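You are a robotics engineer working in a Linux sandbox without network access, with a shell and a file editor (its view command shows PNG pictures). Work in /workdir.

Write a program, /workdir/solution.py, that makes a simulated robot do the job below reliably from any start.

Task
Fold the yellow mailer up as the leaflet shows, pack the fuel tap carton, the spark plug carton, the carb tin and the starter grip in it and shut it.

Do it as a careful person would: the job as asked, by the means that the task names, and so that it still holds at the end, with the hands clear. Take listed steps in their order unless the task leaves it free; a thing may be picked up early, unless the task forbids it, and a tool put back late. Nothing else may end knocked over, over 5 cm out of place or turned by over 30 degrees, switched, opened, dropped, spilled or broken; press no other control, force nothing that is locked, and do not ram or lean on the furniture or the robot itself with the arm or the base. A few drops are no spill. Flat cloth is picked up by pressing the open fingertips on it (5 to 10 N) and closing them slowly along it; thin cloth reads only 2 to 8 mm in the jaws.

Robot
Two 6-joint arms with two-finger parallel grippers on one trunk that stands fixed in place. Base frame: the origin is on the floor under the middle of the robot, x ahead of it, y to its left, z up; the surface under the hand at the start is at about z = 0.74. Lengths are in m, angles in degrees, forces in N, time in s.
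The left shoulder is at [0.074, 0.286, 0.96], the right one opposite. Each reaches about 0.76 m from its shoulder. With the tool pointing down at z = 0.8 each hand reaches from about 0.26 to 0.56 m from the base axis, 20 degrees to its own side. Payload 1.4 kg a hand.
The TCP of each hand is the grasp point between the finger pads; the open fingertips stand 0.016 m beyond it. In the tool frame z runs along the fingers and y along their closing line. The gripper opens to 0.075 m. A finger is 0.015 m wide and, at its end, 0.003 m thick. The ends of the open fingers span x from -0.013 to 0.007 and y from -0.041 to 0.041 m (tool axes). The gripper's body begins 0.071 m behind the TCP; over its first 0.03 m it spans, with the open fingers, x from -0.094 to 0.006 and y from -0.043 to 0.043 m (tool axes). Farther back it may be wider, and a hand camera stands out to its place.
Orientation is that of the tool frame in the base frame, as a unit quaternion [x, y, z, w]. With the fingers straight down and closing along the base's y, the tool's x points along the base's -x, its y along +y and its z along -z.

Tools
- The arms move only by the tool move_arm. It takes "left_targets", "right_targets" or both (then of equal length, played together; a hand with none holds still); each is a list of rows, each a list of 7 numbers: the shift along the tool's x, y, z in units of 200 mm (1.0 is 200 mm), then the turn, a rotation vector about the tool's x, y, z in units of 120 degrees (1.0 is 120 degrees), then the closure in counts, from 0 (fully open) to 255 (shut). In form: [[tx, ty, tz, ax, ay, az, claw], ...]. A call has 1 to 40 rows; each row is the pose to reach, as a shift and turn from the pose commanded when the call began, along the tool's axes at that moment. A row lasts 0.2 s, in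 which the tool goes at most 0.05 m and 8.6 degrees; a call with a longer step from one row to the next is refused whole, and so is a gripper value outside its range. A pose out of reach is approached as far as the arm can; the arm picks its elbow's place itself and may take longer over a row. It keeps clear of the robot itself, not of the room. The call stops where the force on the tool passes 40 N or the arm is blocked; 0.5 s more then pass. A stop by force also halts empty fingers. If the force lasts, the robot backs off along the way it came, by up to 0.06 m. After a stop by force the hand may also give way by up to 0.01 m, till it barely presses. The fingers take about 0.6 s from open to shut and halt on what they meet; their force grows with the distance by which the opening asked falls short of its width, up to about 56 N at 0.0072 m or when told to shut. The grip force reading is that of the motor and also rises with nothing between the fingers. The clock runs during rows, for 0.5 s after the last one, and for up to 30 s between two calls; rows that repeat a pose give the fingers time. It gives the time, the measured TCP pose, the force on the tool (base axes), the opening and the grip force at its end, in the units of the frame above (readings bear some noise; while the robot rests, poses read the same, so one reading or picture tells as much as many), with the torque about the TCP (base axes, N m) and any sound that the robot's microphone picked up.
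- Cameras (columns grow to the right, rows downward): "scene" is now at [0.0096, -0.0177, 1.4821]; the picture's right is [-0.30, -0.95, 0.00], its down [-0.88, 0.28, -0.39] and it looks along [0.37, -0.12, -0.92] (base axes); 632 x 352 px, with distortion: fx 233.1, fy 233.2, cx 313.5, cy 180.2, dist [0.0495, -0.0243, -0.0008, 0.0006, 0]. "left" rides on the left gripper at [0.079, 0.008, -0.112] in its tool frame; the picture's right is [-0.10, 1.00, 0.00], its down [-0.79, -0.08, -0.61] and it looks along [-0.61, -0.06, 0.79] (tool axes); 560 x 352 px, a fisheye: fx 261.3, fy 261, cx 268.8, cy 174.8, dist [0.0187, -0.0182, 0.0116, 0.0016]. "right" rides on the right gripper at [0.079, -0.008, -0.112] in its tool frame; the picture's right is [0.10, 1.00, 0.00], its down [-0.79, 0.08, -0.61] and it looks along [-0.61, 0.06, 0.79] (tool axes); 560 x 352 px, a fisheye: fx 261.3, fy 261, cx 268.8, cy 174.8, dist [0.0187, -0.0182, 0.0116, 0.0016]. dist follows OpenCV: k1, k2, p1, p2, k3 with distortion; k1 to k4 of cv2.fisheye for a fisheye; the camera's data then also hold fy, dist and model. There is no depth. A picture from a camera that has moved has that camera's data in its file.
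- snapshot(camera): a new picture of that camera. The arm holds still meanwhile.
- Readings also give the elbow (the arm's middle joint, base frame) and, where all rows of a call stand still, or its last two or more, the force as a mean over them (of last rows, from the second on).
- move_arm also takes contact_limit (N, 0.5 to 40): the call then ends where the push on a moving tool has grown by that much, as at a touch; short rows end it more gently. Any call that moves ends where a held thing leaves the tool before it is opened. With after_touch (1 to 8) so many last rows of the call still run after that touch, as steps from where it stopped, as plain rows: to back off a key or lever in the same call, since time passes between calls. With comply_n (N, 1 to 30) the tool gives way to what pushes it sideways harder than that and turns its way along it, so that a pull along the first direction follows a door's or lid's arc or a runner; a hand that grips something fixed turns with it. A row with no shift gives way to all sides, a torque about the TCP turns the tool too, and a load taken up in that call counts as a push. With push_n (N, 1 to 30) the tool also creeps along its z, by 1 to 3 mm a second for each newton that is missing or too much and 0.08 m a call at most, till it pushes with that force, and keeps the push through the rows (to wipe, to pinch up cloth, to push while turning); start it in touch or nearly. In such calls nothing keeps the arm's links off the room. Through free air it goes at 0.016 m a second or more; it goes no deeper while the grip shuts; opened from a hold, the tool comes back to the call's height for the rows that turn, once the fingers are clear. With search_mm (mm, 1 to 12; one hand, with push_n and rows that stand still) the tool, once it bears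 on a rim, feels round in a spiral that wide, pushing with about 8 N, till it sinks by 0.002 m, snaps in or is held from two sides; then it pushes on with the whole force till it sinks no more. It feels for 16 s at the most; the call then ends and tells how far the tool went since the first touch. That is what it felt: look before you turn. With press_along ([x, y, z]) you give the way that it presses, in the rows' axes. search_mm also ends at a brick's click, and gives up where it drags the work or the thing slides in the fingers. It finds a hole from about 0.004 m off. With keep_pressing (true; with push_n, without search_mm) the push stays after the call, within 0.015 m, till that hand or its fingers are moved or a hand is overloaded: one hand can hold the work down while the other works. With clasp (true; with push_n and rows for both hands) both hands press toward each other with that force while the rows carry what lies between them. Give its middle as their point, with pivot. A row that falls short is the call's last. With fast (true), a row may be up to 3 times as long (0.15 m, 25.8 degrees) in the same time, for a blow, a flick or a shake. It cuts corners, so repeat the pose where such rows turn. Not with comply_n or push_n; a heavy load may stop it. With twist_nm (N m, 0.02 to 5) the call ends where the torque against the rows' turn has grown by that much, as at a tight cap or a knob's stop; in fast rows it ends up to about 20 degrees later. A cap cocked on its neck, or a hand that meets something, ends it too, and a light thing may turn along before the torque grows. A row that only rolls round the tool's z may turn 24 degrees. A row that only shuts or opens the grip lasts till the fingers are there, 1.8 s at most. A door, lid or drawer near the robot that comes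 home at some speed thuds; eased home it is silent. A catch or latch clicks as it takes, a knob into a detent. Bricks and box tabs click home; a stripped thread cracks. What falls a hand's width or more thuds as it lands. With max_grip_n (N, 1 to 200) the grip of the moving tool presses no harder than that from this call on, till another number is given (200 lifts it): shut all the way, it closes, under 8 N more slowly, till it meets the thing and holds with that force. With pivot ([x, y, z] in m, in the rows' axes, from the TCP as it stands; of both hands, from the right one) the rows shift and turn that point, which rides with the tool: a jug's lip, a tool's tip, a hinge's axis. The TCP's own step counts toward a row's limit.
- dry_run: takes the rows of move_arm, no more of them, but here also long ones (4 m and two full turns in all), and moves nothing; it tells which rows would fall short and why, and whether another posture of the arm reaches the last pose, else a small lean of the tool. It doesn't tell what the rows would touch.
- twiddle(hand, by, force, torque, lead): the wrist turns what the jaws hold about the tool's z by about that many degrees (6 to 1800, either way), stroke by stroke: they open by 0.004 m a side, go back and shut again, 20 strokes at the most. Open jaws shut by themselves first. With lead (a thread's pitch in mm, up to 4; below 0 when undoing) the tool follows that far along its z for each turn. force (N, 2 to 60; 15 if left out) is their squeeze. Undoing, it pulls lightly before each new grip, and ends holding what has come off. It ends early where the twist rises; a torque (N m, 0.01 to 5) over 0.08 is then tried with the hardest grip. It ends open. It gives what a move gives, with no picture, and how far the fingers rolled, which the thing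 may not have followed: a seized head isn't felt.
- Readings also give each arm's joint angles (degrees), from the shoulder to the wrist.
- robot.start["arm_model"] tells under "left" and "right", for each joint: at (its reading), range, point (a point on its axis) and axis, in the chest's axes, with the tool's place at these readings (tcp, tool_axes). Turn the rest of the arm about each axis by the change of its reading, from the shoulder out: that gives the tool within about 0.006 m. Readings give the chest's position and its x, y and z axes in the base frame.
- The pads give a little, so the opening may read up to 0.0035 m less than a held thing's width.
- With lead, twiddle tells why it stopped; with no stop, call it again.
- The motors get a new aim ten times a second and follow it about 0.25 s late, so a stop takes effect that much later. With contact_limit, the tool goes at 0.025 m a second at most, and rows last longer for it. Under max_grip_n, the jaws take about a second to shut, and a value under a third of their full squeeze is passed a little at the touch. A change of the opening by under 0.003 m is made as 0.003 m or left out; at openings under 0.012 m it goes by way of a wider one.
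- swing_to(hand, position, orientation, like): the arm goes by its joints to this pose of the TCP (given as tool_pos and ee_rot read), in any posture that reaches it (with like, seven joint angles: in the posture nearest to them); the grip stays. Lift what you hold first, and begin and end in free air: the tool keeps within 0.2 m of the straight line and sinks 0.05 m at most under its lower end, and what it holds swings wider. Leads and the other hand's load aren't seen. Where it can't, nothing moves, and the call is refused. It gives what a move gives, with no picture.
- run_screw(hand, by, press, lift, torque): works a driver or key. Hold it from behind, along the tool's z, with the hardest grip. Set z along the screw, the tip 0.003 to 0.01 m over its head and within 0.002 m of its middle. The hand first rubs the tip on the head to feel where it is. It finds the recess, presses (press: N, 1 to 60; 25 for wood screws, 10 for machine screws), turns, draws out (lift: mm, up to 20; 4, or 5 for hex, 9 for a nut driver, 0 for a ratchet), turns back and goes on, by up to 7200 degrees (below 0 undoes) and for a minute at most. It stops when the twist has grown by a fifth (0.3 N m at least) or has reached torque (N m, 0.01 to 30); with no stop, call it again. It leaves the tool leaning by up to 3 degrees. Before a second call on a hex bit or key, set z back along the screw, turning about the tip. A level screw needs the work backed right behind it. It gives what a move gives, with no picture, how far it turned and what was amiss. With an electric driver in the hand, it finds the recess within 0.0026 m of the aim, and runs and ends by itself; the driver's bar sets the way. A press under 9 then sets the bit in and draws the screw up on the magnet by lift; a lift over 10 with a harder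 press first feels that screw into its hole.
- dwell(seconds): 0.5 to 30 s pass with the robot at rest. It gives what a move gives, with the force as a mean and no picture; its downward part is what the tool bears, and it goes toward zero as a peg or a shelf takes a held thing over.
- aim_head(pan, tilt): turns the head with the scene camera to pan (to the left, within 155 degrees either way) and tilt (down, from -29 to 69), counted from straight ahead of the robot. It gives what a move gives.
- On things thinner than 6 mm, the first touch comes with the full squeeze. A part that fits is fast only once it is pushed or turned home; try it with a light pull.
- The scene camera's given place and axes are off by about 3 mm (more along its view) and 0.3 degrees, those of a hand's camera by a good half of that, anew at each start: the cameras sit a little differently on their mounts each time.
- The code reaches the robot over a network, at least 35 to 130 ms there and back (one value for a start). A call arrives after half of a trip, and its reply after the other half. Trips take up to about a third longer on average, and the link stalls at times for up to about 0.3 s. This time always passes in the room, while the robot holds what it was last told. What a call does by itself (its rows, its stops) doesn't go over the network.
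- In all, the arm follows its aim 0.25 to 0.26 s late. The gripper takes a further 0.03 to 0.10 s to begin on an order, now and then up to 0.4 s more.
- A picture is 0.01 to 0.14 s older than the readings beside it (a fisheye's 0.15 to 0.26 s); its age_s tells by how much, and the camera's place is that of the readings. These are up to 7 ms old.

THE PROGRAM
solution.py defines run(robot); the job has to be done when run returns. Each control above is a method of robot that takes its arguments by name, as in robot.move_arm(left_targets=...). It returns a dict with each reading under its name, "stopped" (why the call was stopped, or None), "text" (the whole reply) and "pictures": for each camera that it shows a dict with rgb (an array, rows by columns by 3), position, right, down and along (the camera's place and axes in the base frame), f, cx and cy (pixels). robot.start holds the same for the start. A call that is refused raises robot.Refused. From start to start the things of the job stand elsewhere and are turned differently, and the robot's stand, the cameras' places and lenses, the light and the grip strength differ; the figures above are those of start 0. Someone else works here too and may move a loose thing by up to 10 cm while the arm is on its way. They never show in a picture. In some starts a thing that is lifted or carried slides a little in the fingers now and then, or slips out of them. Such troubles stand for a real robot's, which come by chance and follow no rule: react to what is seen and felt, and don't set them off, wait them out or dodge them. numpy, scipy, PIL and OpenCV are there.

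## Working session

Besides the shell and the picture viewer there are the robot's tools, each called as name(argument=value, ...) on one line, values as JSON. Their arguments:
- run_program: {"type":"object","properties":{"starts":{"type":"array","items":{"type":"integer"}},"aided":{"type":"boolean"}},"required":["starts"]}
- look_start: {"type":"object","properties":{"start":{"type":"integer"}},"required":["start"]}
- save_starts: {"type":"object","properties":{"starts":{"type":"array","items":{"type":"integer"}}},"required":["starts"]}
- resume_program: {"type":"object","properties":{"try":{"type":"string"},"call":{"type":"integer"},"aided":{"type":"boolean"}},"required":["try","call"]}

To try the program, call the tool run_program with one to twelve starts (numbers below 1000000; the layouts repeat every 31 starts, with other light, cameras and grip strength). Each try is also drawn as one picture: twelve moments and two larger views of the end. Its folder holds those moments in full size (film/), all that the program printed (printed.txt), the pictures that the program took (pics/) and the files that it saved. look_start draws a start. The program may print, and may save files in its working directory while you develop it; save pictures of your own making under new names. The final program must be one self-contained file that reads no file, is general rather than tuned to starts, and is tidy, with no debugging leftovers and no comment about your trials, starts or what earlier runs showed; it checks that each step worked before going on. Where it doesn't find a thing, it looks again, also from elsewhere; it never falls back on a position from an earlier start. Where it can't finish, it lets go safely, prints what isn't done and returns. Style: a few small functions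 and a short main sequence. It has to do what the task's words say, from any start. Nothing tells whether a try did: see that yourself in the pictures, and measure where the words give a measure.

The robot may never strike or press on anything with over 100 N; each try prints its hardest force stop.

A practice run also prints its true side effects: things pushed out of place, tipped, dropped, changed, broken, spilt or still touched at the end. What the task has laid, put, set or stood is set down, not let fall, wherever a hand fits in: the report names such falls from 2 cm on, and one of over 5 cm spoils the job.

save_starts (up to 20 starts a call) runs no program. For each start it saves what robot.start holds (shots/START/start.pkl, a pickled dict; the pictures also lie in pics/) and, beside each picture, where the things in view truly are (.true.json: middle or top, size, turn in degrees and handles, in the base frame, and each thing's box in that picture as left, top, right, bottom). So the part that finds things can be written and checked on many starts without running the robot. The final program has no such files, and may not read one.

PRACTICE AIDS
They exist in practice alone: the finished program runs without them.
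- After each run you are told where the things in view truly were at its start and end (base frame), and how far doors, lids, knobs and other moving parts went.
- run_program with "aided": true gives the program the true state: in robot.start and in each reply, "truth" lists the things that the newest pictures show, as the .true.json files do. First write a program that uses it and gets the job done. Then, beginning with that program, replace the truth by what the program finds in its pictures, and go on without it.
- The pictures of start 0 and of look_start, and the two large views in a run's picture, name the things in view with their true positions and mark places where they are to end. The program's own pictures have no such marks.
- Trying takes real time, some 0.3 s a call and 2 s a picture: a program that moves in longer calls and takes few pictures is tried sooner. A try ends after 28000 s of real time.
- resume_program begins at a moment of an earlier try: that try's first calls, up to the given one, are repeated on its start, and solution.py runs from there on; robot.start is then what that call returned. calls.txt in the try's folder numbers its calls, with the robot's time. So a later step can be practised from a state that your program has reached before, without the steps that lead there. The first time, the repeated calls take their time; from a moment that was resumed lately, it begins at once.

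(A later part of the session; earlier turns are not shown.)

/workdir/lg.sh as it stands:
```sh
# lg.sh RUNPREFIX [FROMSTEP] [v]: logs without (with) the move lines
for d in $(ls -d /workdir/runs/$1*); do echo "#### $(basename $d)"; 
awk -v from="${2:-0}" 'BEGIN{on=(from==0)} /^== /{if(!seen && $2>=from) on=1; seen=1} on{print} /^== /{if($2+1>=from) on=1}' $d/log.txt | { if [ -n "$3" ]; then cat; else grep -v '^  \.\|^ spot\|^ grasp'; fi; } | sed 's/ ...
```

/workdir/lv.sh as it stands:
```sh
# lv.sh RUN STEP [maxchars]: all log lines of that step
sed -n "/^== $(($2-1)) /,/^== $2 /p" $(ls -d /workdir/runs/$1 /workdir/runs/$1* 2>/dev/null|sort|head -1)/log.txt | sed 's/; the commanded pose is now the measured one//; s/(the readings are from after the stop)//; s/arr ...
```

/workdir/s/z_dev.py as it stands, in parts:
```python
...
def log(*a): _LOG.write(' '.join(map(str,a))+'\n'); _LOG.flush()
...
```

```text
start 5: the program ran to its end; ended at 1265 s after 577 calls; force stops 0; side effects: none; picture: runs/080_start5/film.png
truly, at the start (base frame, m): yellow mailer middle [0.297, 0.094, 0.741], turned -101.0 degrees; fuel tap carton middle [0.252, -0.302, 0.751], turned 158.0 degrees; yellow mailer inside top [0.301, 0.094, 0.743], turned -101.0 degrees; spark plug carton middle [0.359, 0.439, 0.751], turned -131.0 degrees; carb tin middle [0.369, -0.168, 0.749], turned -179.0 degrees; starter grip middle [0.533, 0.257, 0.749], turned 24.0 degrees; yellow mailer right outer wall middle [0.27, -0.043, 0.741], turned to 0.0 degrees (shut 90.0, open 0.0); yellow mailer right wall top middle [0.264, -0.077, 0.741], turned to 0.0 degrees (shut 90.0, open 0.0); yellow mailer right inner wall middle [0.257, -0.111, 0.741], turned to 0.0 degrees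 (shut 90.0, open 0.0); yellow mailer right front ear middle [0.176, -0.02, 0.741], turned to -0.0 degrees (shut 90.0, open 0.0); yellow mailer right back ear middle [0.366, -0.056, 0.741], turned to 0.0 degrees (shut 90.0, open 0.0); yellow mailer left outer wall middle [0.323, 0.232, 0.741], turned to 0.0 degrees (shut 90.0, open 0.0); yellow mailer left wall top middle [0.33, 0.266, 0.741], turned to 0.0 degrees (shut 90.0, open 0.0); yellow mailer left inner wall middle [0.336, 0.3, 0.741], turned to 0.0 degrees (shut 90.0, open 0.0); yellow mailer left front ear middle [0.227, 0.245, 0.741], turned to -0.0 degrees (shut 90.0, open 0.0); yellow mailer left back ear middle [0.417, 0.208, 0.741], turned to 0.0 degrees (shut 90.0, open 0.0)
truly, at the end (base frame, m): yellow mailer left wall top middle [0.408, 0.097, 0.805], turned to 81.2 degrees (shut 90.0, open 0.0); yellow mailer right wall top middle [0.413, -0.113, 0.805], turned to 84.3 degrees (shut 90.0, open 0.0); yellow mailer left outer wall middle [0.408, 0.1, 0.773], turned to 89.6 degrees (shut 90.0, open 0.0); yellow mailer right outer wall middle [0.413, -0.116, 0.773], turned to 89.6 degrees (shut 90.0, open 0.0); yellow mailer right lid wing middle [0.413, -0.103, 0.779], turned to 95.4 degrees (shut 90.0, open 0.0); yellow mailer left lid wing middle [0.408, 0.087, 0.779], turned to 95.6 degrees (shut 90.0, open 0.0); yellow mailer left inner wall middle [0.408, 0.093, 0.775], turned to 98.1 degrees (shut 90.0, open 0.0); yellow mailer right inner wall middle [0.413, -0.109, 0.774], turned to 95.0 degrees (shut 90.0, open 0.0); yellow mailer lid middle [0.411, -0.008, 0.802], turned to 90.9 degrees (shut 90.0, open 0.0); yellow mailer back wall middle [0.476, -0.006, 0.773], turned to 91.1 degrees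 (shut 90.0, open 0.0); yellow mailer front wall middle [0.344, -0.01, 0.773], turned to 89.3 degrees (shut 90.0, open 0.0); mailer leaflet middle [0.759, -0.238, 0.873], turned -90.0 degrees
truly, parts that move: yellow mailer right outer wall turns from 90 (shut) to 0 (open) degrees: 0 at the start, 0 to 90.8 on the way, 89.6 at the end; yellow mailer right wall top turns from 90 (shut) to 0 (open) degrees: 0 at the start, -0.8 to 98.9 on the way, 84.3 at the end; yellow mailer right inner wall turns from 90 (shut) to 0 (open) degrees: 0 at the start, 0 to 110.9 on the way, 95 at the end; yellow mailer right front ear turns from 90 (shut) to 0 (open) degrees: -0 at the start, -0 to 172 on the way, 89.8 at the end; yellow mailer right back ear turns from 90 (shut) to 0 (open) degrees: 0 at the start, -25.3 to 154.9 on the way, 89.6 at the end; yellow mailer left outer wall turns from 90 (shut) to 0 (open) degrees: 0 at the start, -7.1 to 90.5 on the way, 89.6 at the end; yellow mailer left wall top turns from 90 (shut) to 0 (open) degrees: 0 at the start, -0.2 to 99.3 on the way, 81.2 at the end; yellow mailer left inner wall turns from 90 (shut) to 0 (open) degrees: 0 at the start, 0 to 105.5 on the way, 98.1 at the end

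start 7: the program ran to its end; ended at 1264 s after 586 calls; force stops 0; side effects: none; picture: runs/080_start7/film.png
truly, at the start (base frame, m): yellow mailer middle [0.259, -0.087, 0.741], turned -89.0 degrees; fuel tap carton middle [0.256, -0.384, 0.751], turned -179.0 degrees; yellow mailer inside top [0.263, -0.086, 0.743], turned -89.0 degrees; spark plug carton middle [0.405, 0.243, 0.751], turned 92.0 degrees; carb tin middle [0.391, -0.38, 0.749], turned 128.0 degrees; starter grip middle [0.223, 0.223, 0.749], turned -69.0 degrees; yellow mailer left outer wall middle [0.258, 0.053, 0.741], turned to 0.0 degrees (shut 90.0, open 0.0); yellow mailer left wall top middle [0.257, 0.088, 0.741], turned to 0.0 degrees (shut 90.0, open 0.0); yellow mailer left back ear middle [0.355, 0.049, 0.741], turned to 0.0 degrees (shut 90.0, open 0.0); yellow mailer left inner wall middle [0.257, 0.123, 0.741], turned to 0.0 degrees (shut 90.0, open 0.0); yellow mailer left front ear middle [0.161, 0.047, 0.741], turned to -0.0 degrees (shut 90.0, open 0.0); yellow mailer back wall middle [0.358, -0.085, 0.741], turned to -0.0 degrees (shut 90.0, open 0.0); yellow mailer right wall top middle [0.262, -0.261, 0.741], turned to 0.0 degrees (shut 90.0, open 0.0); yellow mailer front wall middle [0.162, -0.088, 0.741], turned to 0.0 degrees (shut 90.0, open 0.0); yellow mailer right inner wall middle [0.262, -0.296, 0.741], turned to 0.0 degrees (shut 90.0, open 0.0); yellow mailer right outer wall middle [0.261, -0.227, 0.741], turned to 0.0 degrees (shut 90.0, open 0.0)
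truly, at the end (base frame, m): yellow mailer right wall top middle [0.422, -0.047, 0.805], turned to 82.8 degrees (shut 90.0, open 0.0); yellow mailer left wall top middle [0.422, 0.163, 0.805], turned to 81.8 degrees (shut 90.0, open 0.0); yellow mailer right outer wall middle [0.422, -0.051, 0.773], turned to 89.6 degrees (shut 90.0, open 0.0); yellow mailer right lid wing middle [0.422, -0.037, 0.779], turned to 95.1 degrees (shut 90.0, open 0.0); yellow mailer right inner wall middle [0.422, -0.044, 0.774], turned to 96.5 degrees (shut 90.0, open 0.0); yellow mailer left lid wing middle [0.421, 0.154, 0.779], turned to 92.2 degrees (shut 90.0, open 0.0); yellow mailer left outer wall middle [0.422, 0.166, 0.773], turned to 89.6 degrees (shut 90.0, open 0.0); yellow mailer left inner wall middle [0.422, 0.159, 0.774], turned to 97.5 degrees (shut 90.0, open 0.0); yellow mailer lid middle [0.422, 0.058, 0.802], turned to 90.9 degrees (shut 90.0, open 0.0); yellow mailer back wall middle [0.488, 0.058, 0.773], turned to 91.1 degrees (shut 90.0, open 0.0); yellow mailer front wall middle [0.355, 0.058, 0.773], turned to 89.2 degrees (shut 90.0, open 0.0); mailer leaflet middle [0.657, -0.399, 0.873], turned -90.0 degrees
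truly, parts that move: yellow mailer left outer wall turns from 90 (shut) to 0 (open) degrees: 0 at the start, -7.4 to 90.5 on the way, 89.6 at the end; yellow mailer left wall top turns from 90 (shut) to 0 (open) degrees: 0 at the start, -0.2 to 99.5 on the way, 81.8 at the end; yellow mailer left back ear turns from 90 (shut) to 0 (open) degrees: 0 at the start, -30.4 to 153.1 on the way, 89.6 at the end; yellow mailer left inner wall turns from 90 (shut) to 0 (open) degrees: 0 at the start, 0 to 107.4 on the way, 97.5 at the end; yellow mailer left front ear turns from 90 (shut) to 0 (open) degrees: -0 at the start, -0 to 170.5 on the way, 89.6 at the end; yellow mailer back wall turns from 90 (shut) to 0 (open) degrees: -0 at the start, -2.5 to 148.4 on the way, 91.1 at the end; yellow mailer right wall top turns from 90 (shut) to 0 (open) degrees: 0 at the start, -0.7 to 99.2 on the way, 82.8 at the end; yellow mailer front wall turns from 90 (shut) to 0 (open) degrees: 0 at the start, 0 to 92.1 on the way, 89.2 at the end

start 8: the program ran to its end; ended at 1245 s after 581 calls; force stops 0; side effects: none; picture: runs/080_start8/film.png
truly, at the start (base frame, m): yellow mailer middle [0.305, -0.052, 0.741], turned -54.0 degrees; fuel tap carton middle [0.263, -0.38, 0.751], turned 35.0 degrees; yellow mailer inside top [0.308, -0.049, 0.743], turned -54.0 degrees; spark plug carton middle [0.424, 0.266, 0.751], turned -131.0 degrees; carb tin middle [0.464, -0.354, 0.749], turned -40.0 degrees; starter grip middle [0.234, 0.219, 0.749], turned 151.0 degrees; yellow mailer left outer wall middle [0.223, 0.062, 0.741], turned to 0.0 degrees (shut 90.0, open 0.0); yellow mailer right outer wall middle [0.387, -0.165, 0.741], turned to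 0.0 degrees (shut 90.0, open 0.0); yellow mailer right front ear middle [0.306, -0.218, 0.741], turned to -0.0 degrees (shut 90.0, open 0.0); yellow mailer right wall top middle [0.408, -0.193, 0.741], turned to 0.0 degrees (shut 90.0, open 0.0); yellow mailer left back ear middle [0.304, 0.114, 0.741], turned to 0.0 degrees (shut 90.0, open 0.0); yellow mailer left wall top middle [0.202, 0.09, 0.741], turned to 0.0 degrees (shut 90.0, open 0.0); yellow mailer right inner wall middle [0.428, -0.221, 0.741], turned to 0.0 degrees (shut 90.0, open 0.0); yellow mailer left inner wall middle [0.182, 0.118, 0.741], turned to 0.0 degrees (shut 90.0, open 0.0); yellow mailer back wall middle [0.385, 0.006, 0.741], turned to -0.0 degrees (shut 90.0, open 0.0); yellow mailer left front ear middle [0.148, 0.001, 0.741], turned to -0.0 degrees (shut 90.0, open 0.0)
truly, at the end (base frame, m): yellow mailer right wall top middle [0.418, -0.055, 0.805], turned to 82.6 degrees (shut 90.0, open 0.0); yellow mailer left wall top middle [0.415, 0.155, 0.805], turned to 82.2 degrees (shut 90.0, open 0.0); yellow mailer right outer wall middle [0.418, -0.059, 0.773], turned to 89.6 degrees (shut 90.0, open 0.0); yellow mailer right lid wing middle [0.418, -0.044, 0.779], turned to 97.9 degrees (shut 90.0, open 0.0); yellow mailer right inner wall middle [0.418, -0.052, 0.774], turned to 96.7 degrees (shut 90.0, open 0.0); yellow mailer left outer wall middle [0.415, 0.158, 0.773], turned to 89.6 degrees (shut 90.0, open 0.0); yellow mailer left lid wing middle [0.415, 0.144, 0.779], turned to 96.8 degrees (shut 90.0, open 0.0); yellow mailer left inner wall middle [0.415, 0.151, 0.774], turned to 97.1 degrees (shut 90.0, open 0.0); yellow mailer lid middle [0.417, 0.05, 0.802], turned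 to 90.9 degrees (shut 90.0, open 0.0); yellow mailer back wall middle [0.483, 0.051, 0.773], turned to 91.1 degrees (shut 90.0, open 0.0); yellow mailer front wall middle [0.35, 0.049, 0.773], turned to 89.3 degrees (shut 90.0, open 0.0); mailer leaflet middle [0.672, -0.392, 0.873], turned -90.0 degrees
truly, parts that move: yellow mailer left outer wall turns from 90 (shut) to 0 (open) degrees: 0 at the start, -7.3 to 90.5 on the way, 89.6 at the end; yellow mailer right outer wall turns from 90 (shut) to 0 (open) degrees: 0 at the start, 0 to 90.8 on the way, 89.6 at the end; yellow mailer right front ear turns from 90 (shut) to 0 (open) degrees: -0 at the start, -0 to 171.3 on the way, 89.6 at the end; yellow mailer right wall top turns from 90 (shut) to 0 (open) degrees: 0 at the start, -0.7 to 99.1 on the way, 82.6 at the end; yellow mailer left back ear turns from 90 (shut) to 0 (open) degrees: 0 at the start, -31.2 to 157.7 on the way, 89.6 at the end; yellow mailer left wall top turns from 90 (shut) to 0 (open) degrees: 0 at the start, -0.2 to 99.1 on the way, 82.2 at the end; yellow mailer right inner wall turns from 90 (shut) to 0 (open) degrees: 0 at the start, 0 to 110.7 on the way, 96.7 at the end; yellow mailer left inner wall turns from 90 (shut) to 0 (open) degrees: 0 at the start, 0 to 110.9 on the way, 97.1 at the end

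start 9: the program ran to its end; ended at 1264 s after 576 calls; force stops 0; side effects: none; picture: runs/080_start9/film.png
truly, at the start (base frame, m): yellow mailer middle [0.309, 0.054, 0.741], turned -111.0 degrees; fuel tap carton middle [0.511, -0.297, 0.751], turned 41.0 degrees; yellow mailer inside top [0.312, 0.052, 0.743], turned -111.0 degrees; spark plug carton middle [0.562, 0.195, 0.751], turned 87.0 degrees; carb tin middle [0.298, -0.351, 0.749], turned -40.0 degrees; starter grip middle [0.421, 0.362, 0.749], turned -117.0 degrees; yellow mailer right back ear middle [0.352, -0.106, 0.741], turned to 0.0 degrees (shut 90.0, open 0.0); yellow mailer right outer wall middle [0.259, -0.077, 0.741], turned to 0.0 degrees (shut 90.0, open 0.0); yellow mailer right wall top middle [0.247, -0.11, 0.741], turned to 0.0 degrees (shut 90.0, open 0.0); yellow mailer right inner wall middle [0.235, -0.142, 0.741], turned to 0.0 degrees (shut 90.0, open 0.0); yellow mailer right lid wing middle [0.449, -0.128, 0.741], turned to 0.0 degrees (shut 90.0, open 0.0); yellow mailer left outer wall middle [0.358, 0.185, 0.741], turned to 0.0 degrees (shut 90.0, open 0.0); yellow mailer left front ear middle [0.266, 0.214, 0.741], turned to -0.0 degrees (shut 90.0, open 0.0); yellow mailer back wall middle [0.4, 0.019, 0.741], turned to -0.0 degrees (shut 90.0, open 0.0); yellow mailer right front ear middle [0.17, -0.038, 0.741], turned to -0.0 degrees (shut 90.0, open 0.0); yellow mailer left wall top middle [0.37, 0.218, 0.741], turned to 0.0 degrees (shut 90.0, open 0.0)
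truly, at the end (base frame, m): yellow mailer left wall top middle [0.413, 0.098, 0.805], turned to 82.4 degrees (shut 90.0, open 0.0); yellow mailer right wall top middle [0.419, -0.112, 0.805], turned to 82.1 degrees (shut 90.0, open 0.0); yellow mailer left outer wall middle [0.413, 0.102, 0.773], turned to 89.6 degrees (shut 90.0, open 0.0); yellow mailer left lid wing middle [0.413, 0.087, 0.779], turned to 98.5 degrees (shut 90.0, open 0.0); yellow mailer left inner wall middle [0.413, 0.094, 0.774], turned to 96.9 degrees (shut 90.0, open 0.0); yellow mailer right lid wing middle [0.418, -0.102, 0.779], turned to 94.7 degrees (shut 90.0, open 0.0); yellow mailer right outer wall middle [0.419, -0.115, 0.773], turned to 89.6 degrees (shut 90.0, open 0.0); yellow mailer right inner wall middle [0.419, -0.108, 0.774], turned to 97.1 degrees (shut 90.0, open 0.0); yellow mailer lid middle [0.416, -0.007, 0.802], turned to 90.9 degrees (shut 90.0, open 0.0); yellow mailer back wall middle [0.482, -0.005, 0.773], turned to 91.1 degrees (shut 90.0, open 0.0); yellow mailer front wall middle [0.349, -0.009, 0.773], turned to 89.3 degrees (shut 90.0, open 0.0); mailer leaflet middle [0.691, -0.403, 0.873], turned -98.0 degrees
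truly, parts that move: yellow mailer right back ear turns from 90 (shut) to 0 (open) degrees: 0 at the start, -29.8 to 152.3 on the way, 89.6 at the end; yellow mailer right outer wall turns from 90 (shut) to 0 (open) degrees: 0 at the start, 0 to 90.7 on the way, 89.6 at the end; yellow mailer right wall top turns from 90 (shut) to 0 (open) degrees: 0 at the start, -0.7 to 99 on the way, 82.1 at the end; yellow mailer right inner wall turns from 90 (shut) to 0 (open) degrees: 0 at the start, 0 to 113 on the way, 97.1 at the end; yellow mailer right lid wing turns from 90 (shut) to 0 (open) degrees: 0 at the start, 0 to 163.6 on the way, 94.7 at the end; yellow mailer left outer wall turns from 90 (shut) to 0 (open) degrees: 0 at the start, -6.2 to 90.5 on the way, 89.6 at the end; yellow mailer left front ear turns from 90 (shut) to 0 (open) degrees: -0 at the start, -0 to 169.1 on the way, 89.6 at the end; yellow mailer back wall turns from 90 (shut) to 0 (open) degrees: -0 at the start, -5.2 to 148.4 on the way, 91.1 at the end

start 10: the program ran to its end; ended at 1040 s after 486 calls; force stops 0; side effects: none; picture: runs/080_start10/film.png
truly, at the start (base frame, m): yellow mailer middle [0.432, 0.056, 0.741], turned -97.0 degrees; fuel tap carton middle [0.48, -0.39, 0.751], turned 64.0 degrees; yellow mailer inside top [0.436, 0.056, 0.743], turned -97.0 degrees; spark plug carton middle [0.29, 0.252, 0.751], turned 82.0 degrees; carb tin middle [0.57, -0.251, 0.749], turned -8.0 degrees; starter grip middle [0.578, 0.271, 0.749], turned -131.0 degrees; yellow mailer right front ear middle [0.319, -0.065, 0.741], turned to -0.0 degrees (shut 90.0, open 0.0); yellow mailer right wall top middle [0.41, -0.117, 0.741], turned to 0.0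 degrees (shut 90.0, open 0.0); yellow mailer right outer wall middle [0.415, -0.082, 0.741], turned to 0.0 degrees (shut 90.0, open 0.0); yellow mailer right inner wall middle [0.406, -0.151, 0.741], turned to 0.0 degrees (shut 90.0, open 0.0); yellow mailer left front ear middle [0.353, 0.202, 0.741], turned to -0.0 degrees (shut 90.0, open 0.0); yellow mailer front wall middle [0.335, 0.069, 0.741], turned to 0.0 degrees (shut 90.0, open 0.0); yellow mailer left outer wall middle [0.45, 0.195, 0.741], turned to 0.0 degrees (shut 90.0, open 0.0); yellow mailer right back ear middle [0.511, -0.089, 0.741], turned to 0.0 degrees (shut 90.0, open 0.0); yellow mailer left wall top middle [0.454, 0.23, 0.741], turned to 0.0 degrees (shut 90.0, open 0.0); yellow mailer left inner wall middle [0.458, 0.264, 0.741], turned to 0.0 degrees (shut 90.0, open 0.0)
truly, at the end (base frame, m): yellow mailer middle [0.471, 0.013, 0.741], turned -94.0 degrees; fuel tap carton middle [0.33, -0.451, 0.751], turned 1.0 degrees; yellow mailer inside top [0.475, 0.013, 0.743], turned -94.0 degrees; spark plug carton middle [0.443, 0.452, 0.751], turned 1.0 degrees; carb tin middle [0.444, -0.453, 0.749], turned -8.0 degrees; starter grip middle [0.333, 0.453, 0.749], turned -179.0 degrees; yellow mailer right wall top middle [0.459, -0.134, 0.794], turned to 30.7 degrees (shut 90.0, open 0.0); yellow mailer left front ear middle [0.419, 0.124, 0.784], turned to 87.0 degrees (shut 90.0, open 0.0); yellow mailer right inner wall middle [0.462, -0.107, 0.811], turned to 72.6 degrees (shut 90.0, open 0.0); yellow mailer left inner wall middle [0.487, 0.222, 0.742], turned to 0.0 degrees (shut 90.0, open 0.0); yellow mailer right front ear middle [0.402, -0.087, 0.784], turned to 89.4 degrees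 (shut 90.0, open 0.0); yellow mailer left wall top middle [0.484, 0.188, 0.742], turned to -0.1 degrees (shut 90.0, open 0.0); yellow mailer right outer wall middle [0.461, -0.114, 0.766], turned to 51.4 degrees (shut 90.0, open 0.0); yellow mailer left outer wall middle [0.482, 0.153, 0.742], turned to 0.2 degrees (shut 90.0, open 0.0); yellow mailer right lid wing middle [0.545, -0.113, 0.87], turned to 1.4 degrees (shut 90.0, open 0.0); yellow mailer right back ear middle [0.504, -0.095, 0.776], turned to 89.4 degrees (shut 90.0, open 0.0)
truly, parts that move: yellow mailer right front ear turns from 90 (shut) to 0 (open) degrees: -0 at the start, -0 to 169.9 on the way, 89.4 at the end; yellow mailer right wall top turns from 90 (shut) to 0 (open) degrees: 0 at the start, -0.7 to 72.1 on the way, 30.7 at the end; yellow mailer right outer wall turns from 90 (shut) to 0 (open) degrees: 0 at the start, 0 to 90.7 on the way, 51.4 at the end; yellow mailer right inner wall turns from 90 (shut) to 0 (open) degrees: 0 at the start, 0 to 122.2 on the way, 72.6 at the end; yellow mailer left front ear turns from 90 (shut) to 0 (open) degrees: -0 at the start, -0 to 168.4 on the way, 87 at the end; yellow mailer front wall turns from 90 (shut) to 0 (open) degrees: 0 at the start, 0 to 92.1 on the way, 53.3 at the end; yellow mailer left outer wall turns from 90 (shut) to 0 (open) degrees: 0 at the start, -6.8 to 3.6 on the way, 0.2 at the end; yellow mailer right back ear turns from 90 (shut) to 0 (open) degrees: 0 at the start, -24.8 to 156 on the way, 89.4 at the end

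start 11: the program ran to its end; ended at 382 s after 219 calls; force stops 0; side effects: none; picture: runs/080_start11/film.png
truly, at the start (base frame, m): yellow mailer middle [0.345, 0.024, 0.741], turned -77.0 degrees; fuel tap carton middle [0.437, -0.342, 0.751], turned -16.0 degrees; yellow mailer inside top [0.349, 0.025, 0.743], turned -77.0 degrees; spark plug carton middle [0.505, 0.365, 0.751], turned -81.0 degrees; carb tin middle [0.587, -0.229, 0.749], turned 9.0 degrees; starter grip middle [0.351, 0.366, 0.749], turned -139.0 degrees; yellow mailer right front ear middle [0.281, -0.129, 0.741], turned to -0.0 degrees (shut 90.0, open 0.0); yellow mailer left outer wall middle [0.315, 0.16, 0.741], turned to 0.0 degrees (shut 90.0, open 0.0); yellow mailer left wall top middle [0.307, 0.194, 0.741], turned to 0.0 degrees (shut 90.0, open 0.0); yellow mailer left back ear middle [0.41, 0.177, 0.741], turned to 0.0 degrees (shut 90.0, open 0.0); yellow mailer left inner wall middle [0.299, 0.228, 0.741], turned to 0.0 degrees (shut 90.0, open 0.0); yellow mailer right outer wall middle [0.376, -0.113, 0.741], turned to 0.0 degrees (shut 90.0, open 0.0); yellow mailer right wall top middle [0.384, -0.147, 0.741], turned to 0.0 degrees (shut 90.0, open 0.0); yellow mailer right inner wall middle [0.392, -0.18, 0.741], turned to 0.0 degrees (shut 90.0, open 0.0); yellow mailer left front ear middle [0.221, 0.134, 0.741], turned to -0.0 degrees (shut 90.0, open 0.0); yellow mailer front wall middle [0.25, 0.002, 0.741], turned to 0.0 degrees (shut 90.0, open 0.0)
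truly, at the end (base frame, m): yellow mailer middle [0.318, -0.001, 0.742], turned -88.0 degrees; fuel tap carton middle [0.325, -0.458, 0.751], turned 0.0 degrees; yellow mailer inside top [0.322, -0.001, 0.743], turned -88.0 degrees; spark plug carton middle [0.44, 0.449, 0.751], turned -1.0 degrees; carb tin middle [0.438, -0.457, 0.749], turned 9.0 degrees; starter grip middle [0.33, 0.451, 0.749], turned 179.0 degrees; yellow mailer right inner wall middle [0.325, -0.21, 0.742], turned to 0.2 degrees (shut 90.0, open 0.0); yellow mailer left inner wall middle [0.31, 0.208, 0.742], turned to 0.2 degrees (shut 90.0, open 0.0); yellow mailer right wall top middle [0.324, -0.176, 0.742], turned to -0.2 degrees (shut 90.0, open 0.0); yellow mailer left wall top middle [0.311, 0.174, 0.742], turned to -0.2 degrees (shut 90.0, open 0.0); yellow mailer left back ear middle [0.401, 0.132, 0.768], turned to 32.9 degrees (shut 90.0, open 0.0); yellow mailer right outer wall middle [0.323, -0.141, 0.742], turned to 0.0 degrees (shut 90.0, open 0.0); yellow mailer left outer wall middle [0.313, 0.139, 0.742], turned to 0.0 degrees (shut 90.0, open 0.0); yellow mailer right back ear middle [0.417, -0.132, 0.753], turned to 0.0 degrees (shut 90.0, open 0.0); yellow mailer right front ear middle [0.23, -0.139, 0.756], turned to 0.0 degrees (shut 90.0, open 0.0); yellow mailer left front ear middle [0.22, 0.131, 0.756], turned to 0.1 degrees (shut 90.0, open 0.0)
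truly, parts that move: yellow mailer right front ear turns from 90 (shut) to 0 (open) degrees: -0 at the start, -0 to -0 on the way, 0 at the end; yellow mailer left outer wall turns from 90 (shut) to 0 (open) degrees: 0 at the start, 0 to 1.4 on the way, 0 at the end; yellow mailer left wall top turns from 90 (shut) to 0 (open) degrees: 0 at the start, -0.2 to 0 on the way, -0.2 at the end; yellow mailer left back ear turns from 90 (shut) to 0 (open) degrees: 0 at the start, 0 to 54.9 on the way, 32.9 at the end; yellow mailer left inner wall turns from 90 (shut) to 0 (open) degrees: 0 at the start, 0 to 0.2 on the way, 0.2 at the end; yellow mailer right outer wall turns from 90 (shut) to 0 (open) degrees: 0 at the start, 0 to 0.5 on the way, 0 at the end; yellow mailer right wall top turns from 90 (shut) to 0 (open) degrees: 0 at the start, -0.2 to 0 on the way, -0.2 at the end; yellow mailer right inner wall turns from 90 (shut) to 0 (open) degrees: 0 at the start, 0 to 0.2 on the way, 0.2 at the end

start 12: the program ran to its end; ended at 1236 s after 549 calls; force stops 0; side effects: none; picture: runs/080_start12/film.png
truly, at the start (base frame, m): yellow mailer middle [0.368, -0.016, 0.741], turned -101.0 degrees; fuel tap carton middle [0.549, -0.293, 0.751], turned -96.0 degrees; yellow mailer inside top [0.372, -0.017, 0.743], turned -101.0 degrees; spark plug carton middle [0.325, 0.311, 0.751], turned -103.0 degrees; carb tin middle [0.489, -0.415, 0.749], turned -90.0 degrees; starter grip middle [0.643, 0.193, 0.749], turned -117.0 degrees; yellow mailer left front ear middle [0.298, 0.134, 0.741], turned to -0.0 degrees (shut 90.0, open 0.0); yellow mailer left outer wall middle [0.394, 0.121, 0.741], turned to 0.0 degrees (shut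 90.0, open 0.0); yellow mailer left wall top middle [0.401, 0.155, 0.741], turned to 0.0 degrees (shut 90.0, open 0.0); yellow mailer front wall middle [0.272, 0.002, 0.741], turned to 0.0 degrees (shut 90.0, open 0.0); yellow mailer left inner wall middle [0.407, 0.189, 0.741], turned to 0.0 degrees (shut 90.0, open 0.0); yellow mailer left back ear middle [0.488, 0.098, 0.741], turned to 0.0 degrees (shut 90.0, open 0.0); yellow mailer right outer wall middle [0.342, -0.154, 0.741], turned to 0.0 degrees (shut 90.0, open 0.0); yellow mailer right front ear middle [0.248, -0.131, 0.741], turned to -0.0 degrees (shut 90.0, open 0.0); yellow mailer right wall top middle [0.335, -0.188, 0.741], turned to 0.0 degrees (shut 90.0, open 0.0); yellow mailer right inner wall middle [0.329, -0.222, 0.741], turned to 0.0 degrees (shut 90.0, open 0.0)
truly, at the end (base frame, m): yellow mailer left wall top middle [0.415, 0.102, 0.805], turned to 81.4 degrees (shut 90.0, open 0.0); yellow mailer right wall top middle [0.419, -0.109, 0.805], turned to 84.6 degrees (shut 90.0, open 0.0); yellow mailer left outer wall middle [0.415, 0.105, 0.773], turned to 89.6 degrees (shut 90.0, open 0.0); yellow mailer left lid wing middle [0.415, 0.09, 0.779], turned to 97.7 degrees (shut 90.0, open 0.0); yellow mailer left inner wall middle [0.416, 0.098, 0.774], turned to 97.8 degrees (shut 90.0, open 0.0); yellow mailer right outer wall middle [0.419, -0.112, 0.773], turned to 89.6 degrees (shut 90.0, open 0.0); yellow mailer right lid wing middle [0.419, -0.098, 0.779], turned to 96.4 degrees (shut 90.0, open 0.0); yellow mailer right inner wall middle [0.419, -0.105, 0.774], turned to 94.7 degrees (shut 90.0, open 0.0); yellow mailer lid middle [0.418, -0.004, 0.802], turned to 91.1 degrees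 (shut 90.0, open 0.0); yellow mailer back wall middle [0.483, -0.002, 0.773], turned to 91.0 degrees (shut 90.0, open 0.0); yellow mailer front wall middle [0.351, -0.005, 0.773], turned to 89.4 degrees (shut 90.0, open 0.0); mailer leaflet middle [0.776, -0.403, 0.873], turned -92.0 degrees
truly, parts that move: yellow mailer left front ear turns from 90 (shut) to 0 (open) degrees: -0 at the start, -0 to 167.7 on the way, 89.6 at the end; yellow mailer left outer wall turns from 90 (shut) to 0 (open) degrees: 0 at the start, -7.3 to 90.5 on the way, 89.6 at the end; yellow mailer left wall top turns from 90 (shut) to 0 (open) degrees: 0 at the start, -0.2 to 99.2 on the way, 81.4 at the end; yellow mailer front wall turns from 90 (shut) to 0 (open) degrees: 0 at the start, 0 to 92.1 on the way, 89.4 at the end; yellow mailer left inner wall turns from 90 (shut) to 0 (open) degrees: 0 at the start, 0 to 111.3 on the way, 97.8 at the end; yellow mailer left back ear turns from 90 (shut) to 0 (open) degrees: 0 at the start, -29.6 to 157 on the way, 89.6 at the end; yellow mailer right outer wall turns from 90 (shut) to 0 (open) degrees: 0 at the start, -0.1 to 90.8 on the way, 89.6 at the end; yellow mailer right front ear turns from 90 (shut) to 0 (open) degrees: -0 at the start, -0 to 172 on the way, 89.6 at the end

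start 13: the program ran to its end; ended at 1329 s after 618 calls; force stops 0; side effects: none; picture: runs/080_start13/film.png
truly, at the start (base frame, m): yellow mailer middle [0.281, 0.028, 0.741], turned -96.0 degrees; fuel tap carton middle [0.289, -0.314, 0.751], turned -173.0 degrees; yellow mailer inside top [0.284, 0.028, 0.743], turned -96.0 degrees; spark plug carton middle [0.277, 0.352, 0.751], turned 123.0 degrees; carb tin middle [0.453, -0.195, 0.749], turned 143.0 degrees; starter grip middle [0.424, 0.349, 0.749], turned -23.0 degrees; yellow mailer left wall top middle [0.3, 0.202, 0.741], turned to 0.0 degrees (shut 90.0, open 0.0); yellow mailer left outer wall middle [0.296, 0.168, 0.741], turned to 0.0 degrees (shut 90.0, open 0.0); yellow mailer left inner wall middle [0.303, 0.236, 0.741], turned to 0.0 degrees (shut 90.0, open 0.0); yellow mailer left back ear middle [0.391, 0.152, 0.741], turned to 0.0 degrees (shut 90.0, open 0.0); yellow mailer right outer wall middle [0.265, -0.111, 0.741], turned to 0.0 degrees (shut 90.0, open 0.0); yellow mailer right wall top middle [0.261, -0.145, 0.741], turned to 0.0 degrees (shut 90.0, open 0.0); yellow mailer right front ear middle [0.17, -0.095, 0.741], turned to -0.0 degrees (shut 90.0, open 0.0); yellow mailer front wall middle [0.183, 0.039, 0.741], turned to 0.0 degrees (shut 90.0, open 0.0); yellow mailer right back ear middle [0.362, -0.116, 0.741], turned to 0.0 degrees (shut 90.0, open 0.0); yellow mailer back wall middle [0.378, 0.018, 0.741], turned to -0.0 degrees (shut 90.0, open 0.0)
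truly, at the end (base frame, m): yellow mailer right wall top middle [0.414, -0.04, 0.805], turned to 83.9 degrees (shut 90.0, open 0.0); yellow mailer left wall top middle [0.408, 0.171, 0.805], turned to 82.1 degrees (shut 90.0, open 0.0); yellow mailer right outer wall middle [0.414, -0.043, 0.773], turned to 89.6 degrees (shut 90.0, open 0.0); yellow mailer left outer wall middle [0.408, 0.174, 0.773], turned to 89.6 degrees (shut 90.0, open 0.0); yellow mailer right lid wing middle [0.413, -0.029, 0.779], turned to 97.2 degrees (shut 90.0, open 0.0); yellow mailer left lid wing middle [0.408, 0.16, 0.779], turned to 96.4 degrees (shut 90.0, open 0.0); yellow mailer right inner wall middle [0.413, -0.036, 0.774], turned to 95.4 degrees (shut 90.0, open 0.0); yellow mailer left inner wall middle [0.408, 0.167, 0.774], turned to 97.2 degrees (shut 90.0, open 0.0); yellow mailer lid middle [0.411, 0.065, 0.802], turned to 91.0 degrees (shut 90.0, open 0.0); yellow mailer back wall middle [0.477, 0.067, 0.773], turned to 91.0 degrees (shut 90.0, open 0.0); yellow mailer front wall middle [0.344, 0.064, 0.773], turned to 89.3 degrees (shut 90.0, open 0.0); mailer leaflet middle [0.665, -0.185, 0.873], turned -107.0 degrees
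truly, parts that move: yellow mailer left wall top turns from 90 (shut) to 0 (open) degrees: 0 at the start, -0.2 to 99.1 on the way, 82.1 at the end; yellow mailer left outer wall turns from 90 (shut) to 0 (open) degrees: 0 at the start, -7.2 to 90.4 on the way, 89.6 at the end; yellow mailer left inner wall turns from 90 (shut) to 0 (open) degrees: 0 at the start, 0 to 109.5 on the way, 97.2 at the end; yellow mailer left back ear turns from 90 (shut) to 0 (open) degrees: 0 at the start, -27.9 to 152.8 on the way, 89.6 at the end; yellow mailer right outer wall turns from 90 (shut) to 0 (open) degrees: 0 at the start, 0 to 90.8 on the way, 89.6 at the end; yellow mailer right wall top turns from 90 (shut) to 0 (open) degrees: 0 at the start, -0.7 to 99.1 on the way, 83.9 at the end; yellow mailer right front ear turns from 90 (shut) to 0 (open) degrees: -0 at the start, -0 to 172 on the way, 89.6 at the end; yellow mailer front wall turns from 90 (shut) to 0 (open) degrees: 0 at the start, 0 to 92.1 on the way, 89.3 at the end

start 15: the program ran to its end; ended at 1228 s after 564 calls; force stops 0; side effects: none; picture: runs/080_start15/film.png
truly, at the start (base frame, m): yellow mailer middle [0.39, -0.007, 0.741], turned -73.0 degrees; fuel tap carton middle [0.405, -0.303, 0.751], turned -86.0 degrees; yellow mailer inside top [0.393, -0.006, 0.743], turned -73.0 degrees; spark plug carton middle [0.525, 0.305, 0.751], turned -111.0 degrees; carb tin middle [0.601, -0.168, 0.749], turned 131.0 degrees; starter grip middle [0.295, 0.336, 0.749], turned 158.0 degrees; yellow mailer left inner wall middle [0.328, 0.193, 0.741], turned to 0.0 degrees (shut 90.0, open 0.0); yellow mailer left wall top middle [0.338, 0.16, 0.741], turned to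 0.0 degrees (shut 90.0, open 0.0); yellow mailer left outer wall middle [0.348, 0.127, 0.741], turned to 0.0 degrees (shut 90.0, open 0.0); yellow mailer left back ear middle [0.442, 0.15, 0.741], turned to 0.0 degrees (shut 90.0, open 0.0); yellow mailer left front ear middle [0.257, 0.093, 0.741], turned to -0.0 degrees (shut 90.0, open 0.0); yellow mailer left lid wing middle [0.541, 0.166, 0.741], turned to 0.0 degrees (shut 90.0, open 0.0); yellow mailer back wall middle [0.483, 0.022, 0.741], turned to -0.0 degrees (shut 90.0, open 0.0); yellow mailer front wall middle [0.296, -0.036, 0.741], turned to 0.0 degrees (shut 90.0, open 0.0); yellow mailer lid middle [0.575, 0.05, 0.741], turned to -0.0 degrees (shut 90.0, open 0.0); yellow mailer right front ear middle [0.337, -0.164, 0.741], turned to -0.0 degrees (shut 90.0, open 0.0)
truly, at the end (base frame, m): yellow mailer left wall top middle [0.407, 0.098, 0.805], turned to 81.8 degrees (shut 90.0, open 0.0); yellow mailer right wall top middle [0.418, -0.113, 0.805], turned to 82.2 degrees (shut 90.0, open 0.0); yellow mailer left lid wing middle [0.407, 0.087, 0.779], turned to 94.8 degrees (shut 90.0, open 0.0); yellow mailer left outer wall middle [0.407, 0.101, 0.773], turned to 89.6 degrees (shut 90.0, open 0.0); yellow mailer left inner wall middle [0.407, 0.094, 0.774], turned to 97.5 degrees (shut 90.0, open 0.0); yellow mailer right lid wing middle [0.417, -0.102, 0.779], turned to 95.0 degrees (shut 90.0, open 0.0); yellow mailer right outer wall middle [0.418, -0.116, 0.773], turned to 89.6 degrees (shut 90.0, open 0.0); yellow mailer right inner wall middle [0.418, -0.109, 0.774], turned to 97.1 degrees (shut 90.0, open 0.0); yellow mailer lid middle [0.413, -0.007, 0.802], turned to 90.9 degrees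 (shut 90.0, open 0.0); yellow mailer back wall middle [0.478, -0.004, 0.773], turned to 91.1 degrees (shut 90.0, open 0.0); yellow mailer front wall middle [0.346, -0.011, 0.773], turned to 89.2 degrees (shut 90.0, open 0.0); mailer leaflet middle [0.792, -0.34, 0.873], turned -95.0 degrees
truly, parts that move: yellow mailer left inner wall turns from 90 (shut) to 0 (open) degrees: 0 at the start, 0 to 109.2 on the way, 97.5 at the end; yellow mailer left wall top turns from 90 (shut) to 0 (open) degrees: 0 at the start, -0.2 to 99.2 on the way, 81.8 at the end; yellow mailer left outer wall turns from 90 (shut) to 0 (open) degrees: 0 at the start, -6.4 to 90.5 on the way, 89.6 at the end; yellow mailer left back ear turns from 90 (shut) to 0 (open) degrees: 0 at the start, -27.3 to 156.9 on the way, 89.6 at the end; yellow mailer left front ear turns from 90 (shut) to 0 (open) degrees: -0 at the start, -0 to 170.6 on the way, 89.6 at the end; yellow mailer left lid wing turns from 90 (shut) to 0 (open) degrees: 0 at the start, -9.7 to 170.3 on the way, 94.8 at the end; yellow mailer back wall turns from 90 (shut) to 0 (open) degrees: -0 at the start, -4.4 to 147.1 on the way, 91.1 at the end; yellow mailer front wall turns from 90 (shut) to 0 (open) degrees: 0 at the start, 0 to 92.1 on the way, 89.2 at the end
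```

```bash
cd /workdir; cat > ls.sh <<'E'
# ls.sh RUNPREFIX: only the troubles of each run
for d in $(ls -d /workdir/runs/$1*); do echo "## $(basename $d): $(awk '/^== /{s=$2+1; t=$NF} /SAY|FAILED|TROUBLE|REFUSED|thud|crack|as far as|Error/{printf "[%d]%s |",s,substr($0,1,110)} END{print " last",s-1,t}' $d/log.txt | tr -s ' ' | cut -c1-${2:-700})"; done
E
sh ls.sh 080
```

```text
## 080_start1: [1] SAY the spark plug carton slipped out of the fingers | last 23 t1322
## 080_start10: [1] SAY the fuel tap carton slipped out of the fingers |[11] CHECK FAILED |[11] CHECK FAILED |[11] CHECK FAILED |[11]TROUBLE roll the right wall in | last 10 t697
## 080_start11: [4] TEXT 187 as far as the arm can: row 28 (row 28: the arm would meet the robot's body; short by 0.003 m and |[4] SAY the arm stopped: out of reach |[4] TEXT 198 as far as the arm can: row 29 (row 29: the arm would meet the robot's body; short by 0.006 m and |[4] SAY the arm stopped: out of reach |[4] TEXT 209 as far as the arm can: row 29 (row 29: the arm would meet the robot's body; short by 0.003 m and |[4] SAY the arm stopped: out of reach |[4]TROUBLE raise the back wall | last 3 t296
## 080_start12:  last 23 t1236
## 080_start13:  last 23 t1329
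## 080_start15:  last 23 t1228
## 080_start2: [11] CHECK FAILED |[11] CHECK FAILED |[11] CHECK FAILED |[11]TROUBLE roll the right wall in | last 10 t666
## 080_start3: [15] SAY the fuel tap carton slipped out of the fingers | last 23 t1246
## 080_start5:  last 23 t1265
## 080_start7:  last 23 t1264
## 080_start8:  last 23 t1245
## 080_start9:  last 23 t1264
```

```bash
cd /workdir; sh lg.sh 080_start2 4 | cut -c1-1800;  sh lv.sh 080_start2 11 1100; sh lg.sh 080_start10 4 | cut -c1-1500; sh lv.sh 080_start10 11 1100; sh lv.sh 080_start5 11 1100
```

```text
#### 080_start2
 look6 c185 [322 -21 1] | look7 c205 [324 -25 -2] back=61/60 lid=-0/0 LBe=15/17 Lw=6/8 | == 4 c206 t370
 look8 c226 [322 -24 -2] back=87/88 lid=4/2 LBe=9/-8 RBe=-12/-14 | == 5 c227 t447
 look9 c238 [413 -5 0] back=82 | look10 c245 [428 -2 -1] front=93/86 | look11 c255 [427 -3 0] front=94/87 back=72/71 LBe=102 | == 6 c256 t522
 look12 c265 [431 -3 -1] err[3 1 0] front=94/87 LFe=90/102 | == 7 c266 t552
 look13 c275 [427 -6 -2] front=107/92 LFe=90/102 LBe=100/93 Lw=11/8 | look14 c285 [427 -6 -2] front=109/92 back=66/66 LFe=89/102 RBe=95 | == 8 c286 t607
 look15 c295 [431 -3 -1] front=111/92 LFe=89/102 LBe=99/93 RFe=90/107 | == 9 c296 t636
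 look16 c303 [441 3 0] front=112/91 tuck=-1 LFe=89/102 RFe=91/102 Ro=20/18 Rt=-16/9 Ri=29/9 | look17 c309 [443 1 0] mis0.08 front=111/91 back=70/69 LFe=88/102 RFe=94/102 RBe=99 Ro=42 Rt=-13/1 Ri=18/1 | == 10 c310 t666
 look18 c354 [449 8 -2] err[-5 3 0] front=68/55 back=79 lid=6 LFe=88/95 LBe=101 RFe=93/90 Ro=48/50 Rt=36/40 Ri=74/66 | CHECK FAILED | look19 c361 [457 3 -1] front=102/91 back=81/82 lid=5/0 LFe=88/95 LBe=100/93 Ri=71 | TEXT 371 stopped in row 3 (right hand): the held thing left the tool | TEXT 382 stopped in row 3 (right hand): the held thing left the tool | look20 c412 [467 11 -2] err[-5 4 0] front=65/54 back=78 lid=5 LFe=88/88 LBe=102 Ro=47/51 Rt=42/32 Ri=100/72 | CHECK FAILED | look21 c419 [477 6 -2] front=102/90 lid=5/0 LBe=101/93 Ro=48 Rt=41 Ri=100 | TEXT 437 stopped in row 4 (right hand): the held thing left the tool | look22 c467 [496 13 0] front=59/54 back=81/83 LBe=101/93 Ro=48/51 Rt=41/29 Ri=53/74 | CHECK FAILED | TROUBLE roll wall in
312 R [74 -135 122]e[2 -1 -2] w 0|314 R [100 -190 122]e[0 1 1] w 0|316 R [-8 -146 78]e[-3 5 0] w 70|317 R [-8 -116 78]e[-2 3 1] w 70|318 R [-7 -107 73]e[-4 4 0] w 70|319 R [-5 -104 69]e[-5 6 -1] w 70|320 R [-3 -98 67]e[-7 2 -6] w 64|321 R [-2 -88 66]e[-7 1 -3] w 54|322 R [-1 -86 55]e[-6 1 0] w 54|323 R [-1 -86 46]e[-6 2 -1] w 53|324 R [-2 -88 39]e[-5 2 -1] w 48|325 R [-3 -91 34]e[-5 3 -3] w 41|326 R [-3 -96 29]e[-5 3 -6] w 33|327 R [-3 -102 28]e[-7 4 -10] w 22|328 R [-8 -106 21]e[1 1 0] w 10|329 R [-8 -105 22]e[0 -1 -2] w 8|330 R [-8 -105 16]e[0 -1 3] w 8|331 R [-8 -105 20]e[1 3 0] w 24|332 R [-8 -106 21]e[3 2 5] w 10|333 R [-8 -105 22]e[1 -1 0] w 9|334 R [-8 -105 16]e[0 -1 -1] w 9|335 R [-8 -105 20]e[0 3 -3] w 24|336 R [-8 -106 21]e[4 2 8] w 10|337 R [-8 -105 22]e[2 -1 0] w 9|339 R [-8 -105 16]e[0 0 2] w 9|340 R [-8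 -105 20]e[1 2 -1] w 24|341 R [-8 -106 21]e[2 2 1] w 9|342 R [-8 -105 22]e[1 -1 -1] w 9|344 R [-8 -105 16]e[0 -1 2] w 9|345 R [-8 -105 20]e[1 2 -1] w 24|346 R [-8 -105 100]e[-1 1 -4] w 30|347 L [-74 -68 35]e[-1 -1 -2] w 36|348 L [-74 -78 90]e[-1 -1 -3] w 36| look18 c354 [

#### 080_start10
 look7 c214 [322 11 -1] | look8 c234 [323 8 -4] back=60/60 lid=2/1 tuck=-1 LBe=18/18 Lw=6/7 | == 4 c235 t402
 look9 c255 [321 8 -3] back=86/87 lid=4/2 LBe=10/-4 RBe=-9/-12 | == 5 c256 t479
 look10 c267 [408 2 -2] back=82 | look11 c274 [419 7 -2] front=70/90 | look12 c284 [418 6 -1] front=70/91 back=70/68 LBe=90 | == 6 c285 t553
 look13 c294 [419 7 -1] front=69/91 LFe=90/101 LBe=94 | == 7 c295 t583
 look14 c304 [418 4 -3] front=106/92 LFe=90/101 | look15 c314 [418 4 -3] front=108/92 back=68/66 LFe=89/101 RBe=90 | == 8 c315 t638
 look16 c324 [422 11 -3] front=109/92 LFe=89/100 LBe=98/93 RFe=90/108 RBe=94 | == 9 c325 t666
 look17 c332 [432 14 0] front=110/92 tuck=1 LFe=89/100 RFe=90/102 Ro=21/20 Rt=-13/9 Ri=26/8 Rw=0 | look18 c338 [434 14 0] err[3 1 0] mis0.10 front=108/92 back=71/70 LFe=88/100 RFe=93/102 RBe=97 Ro=44 Rt=-35/1 Ri=36/1 | == 10 c339 t697
 look19 c383 [430 21 -3] err[-11 5 -1] front=73/55 back=75 lid=7 LFe=87/93 LBe=101 RFe=92/90 Ro=47/50 Rt=41/38 Ri=88/67 Rw=-5/1 | CHECK FAILED | look20 c390 [442 12 -3] front=105/90 back=78/80 lid=5/0 LFe=87/93 LBe=102/92 RFe=93 Ri=87 Rw=-3 | look21 c434 [449 17 -5] err[-6 2 -1] front=70/55 back=79 lid=4 LFe=86/87 LBe=104 RFe=93/89 Ro=45/50 Rt=46/38 Ri=103/67 Rw=-4/1 | CHECK FAILED | look22 c441 [458 12 -4] front=105/91 lid=4/0 LBe=103/92 Rt=46 Ri=103 Rw=-4 | look23 c485 [467 17 -5] err[-7 3 -1] front=71/53 back=80/82 LBe=105 Lw=10 RBe=98/89 Ro=46/51 Rt=50/31 Ri=104/73 Rw=-6/1 | CHECK FAILED | TROUBLE roll wall in
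341 R [74 -135 122]e[1 -2 0] w 0|343 R [100 -190 122]e[-2 0 0] w 0|345 R [-8 -146 78]e[-5 4 1] w 70|346 R [-8 -116 78]e[-4 2 1] w 70|347 R [-5 -107 74]e[-6 4 -1] w 70|348 R [-3 -104 70]e[-8 5 -2] w 70|349 R [-1 -98 68]e[-10 1 -6] w 64|350 R [1 -87 66]e[-10 1 -3] w 54|351 R [1 -85 55]e[-9 0 0] w 54|352 R [1 -85 46]e[-7 0 1] w 54|353 R [0 -86 38]e[-6 0 -2] w 48|354 R [-1 -89 34]e[-5 -1 -4] w 40|355 R [-3 -93 30]e[-6 -1 -7] w 32|356 R [-2 -98 29]e[-8 -1 -11] w 23|357 R [-8 -106 21]e[0 0 0] w 10|358 R [-8 -105 22]e[-2 -2 -2] w 9|359 R [-8 -105 16]e[-3 -2 -3] w 9|360 R [-8 -105 20]e[-1 1 -3] w 24|361 R [-8 -106 21]e[1 1 5] w 10|362 R [-8 -105 22]e[0 -2 0] w 9|363 R [-8 -105 16]e[-4 -2 -6] w 9|364 R [-8 -105 20]e[-1 3 -1] w 24|365 R [-8 -106 21]e[2 1 7] w 11|366 R [-8 -105 22]e[0 -2 1] w 9|368 R [-8 -105 16]e[-2 -2 -1] w 9|369 R [-8 -105 20]e[-2 2 -3] w 24|370 R [-8 -106 21]e[0 1 1] w 9|371 R [-8 -105 22]e[-1 -2 -1] w 9|373 R [-8 -105 16]e[-2 -2 1] w 9|374 R [-8 -105 20]e[-1 1 -2] w 24|375 R [-8 -105 100]e[-2 0 -4] w 30|376 L [-76 -65 35]e[-2 -2 -3] w 36|377 L [-76 -75 90]e[-2 -1 -4] w 36|

319 R [74 -135 122]e[2 -3 0] w 0|321 R [100 -190 122]e[-1 0 1] w 0|323 R [-8 -146 78]e[-3 4 1] w 70|324 R [-8 -116 78]e[-4 1 1] w 70|325 R [-5 -107 74]e[-6 3 -3] w 70|326 R [-3 -103 71]e[-8 3 -4] w 70|327 R [-1 -96 70]e[-10 -1 -8] w 64|328 R [1 -85 68]e[-10 2 -6] w 54|329 R [1 -85 57]e[-10 2 -2] w 54|330 R [1 -87 48]e[-9 4 -2] w 54|331 R [1 -90 41]e[-9 5 2] w 48|332 R [1 -94 32]e[-7 6 -1] w 42|333 R [0 -99 27]e[-7 6 -5] w 32|334 R [-1 -105 26]e[-6 9 -4] w 24|335 R [-8 -106 21]e[3 2 4] w 10|336 R [-8 -105 22]e[3 0 3] w 9| TEXT 337 heard: click, click|337 R [-8 -105 16]e[2 1 0] w 9|338 R [-8 -105 100]e[-1 -3 -4] w 30|339 L [-76 -70 35]e[-2 -1 -3] w 36|340 L [-76 -80 90]e[-1 -1 -4] w 36| look20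 c346 [436 13 0] err[0 0 0] mis0.03 front=90/90 back=87/88 LFe=89/93 LBe=97/92 RFe=85/90 RBe=89 Ro=91/90 Rt=72/82 Ri=121/97| look21 c350 [436 14 0] err[0 0 0] mis0.03 Rw=-4/1|
```

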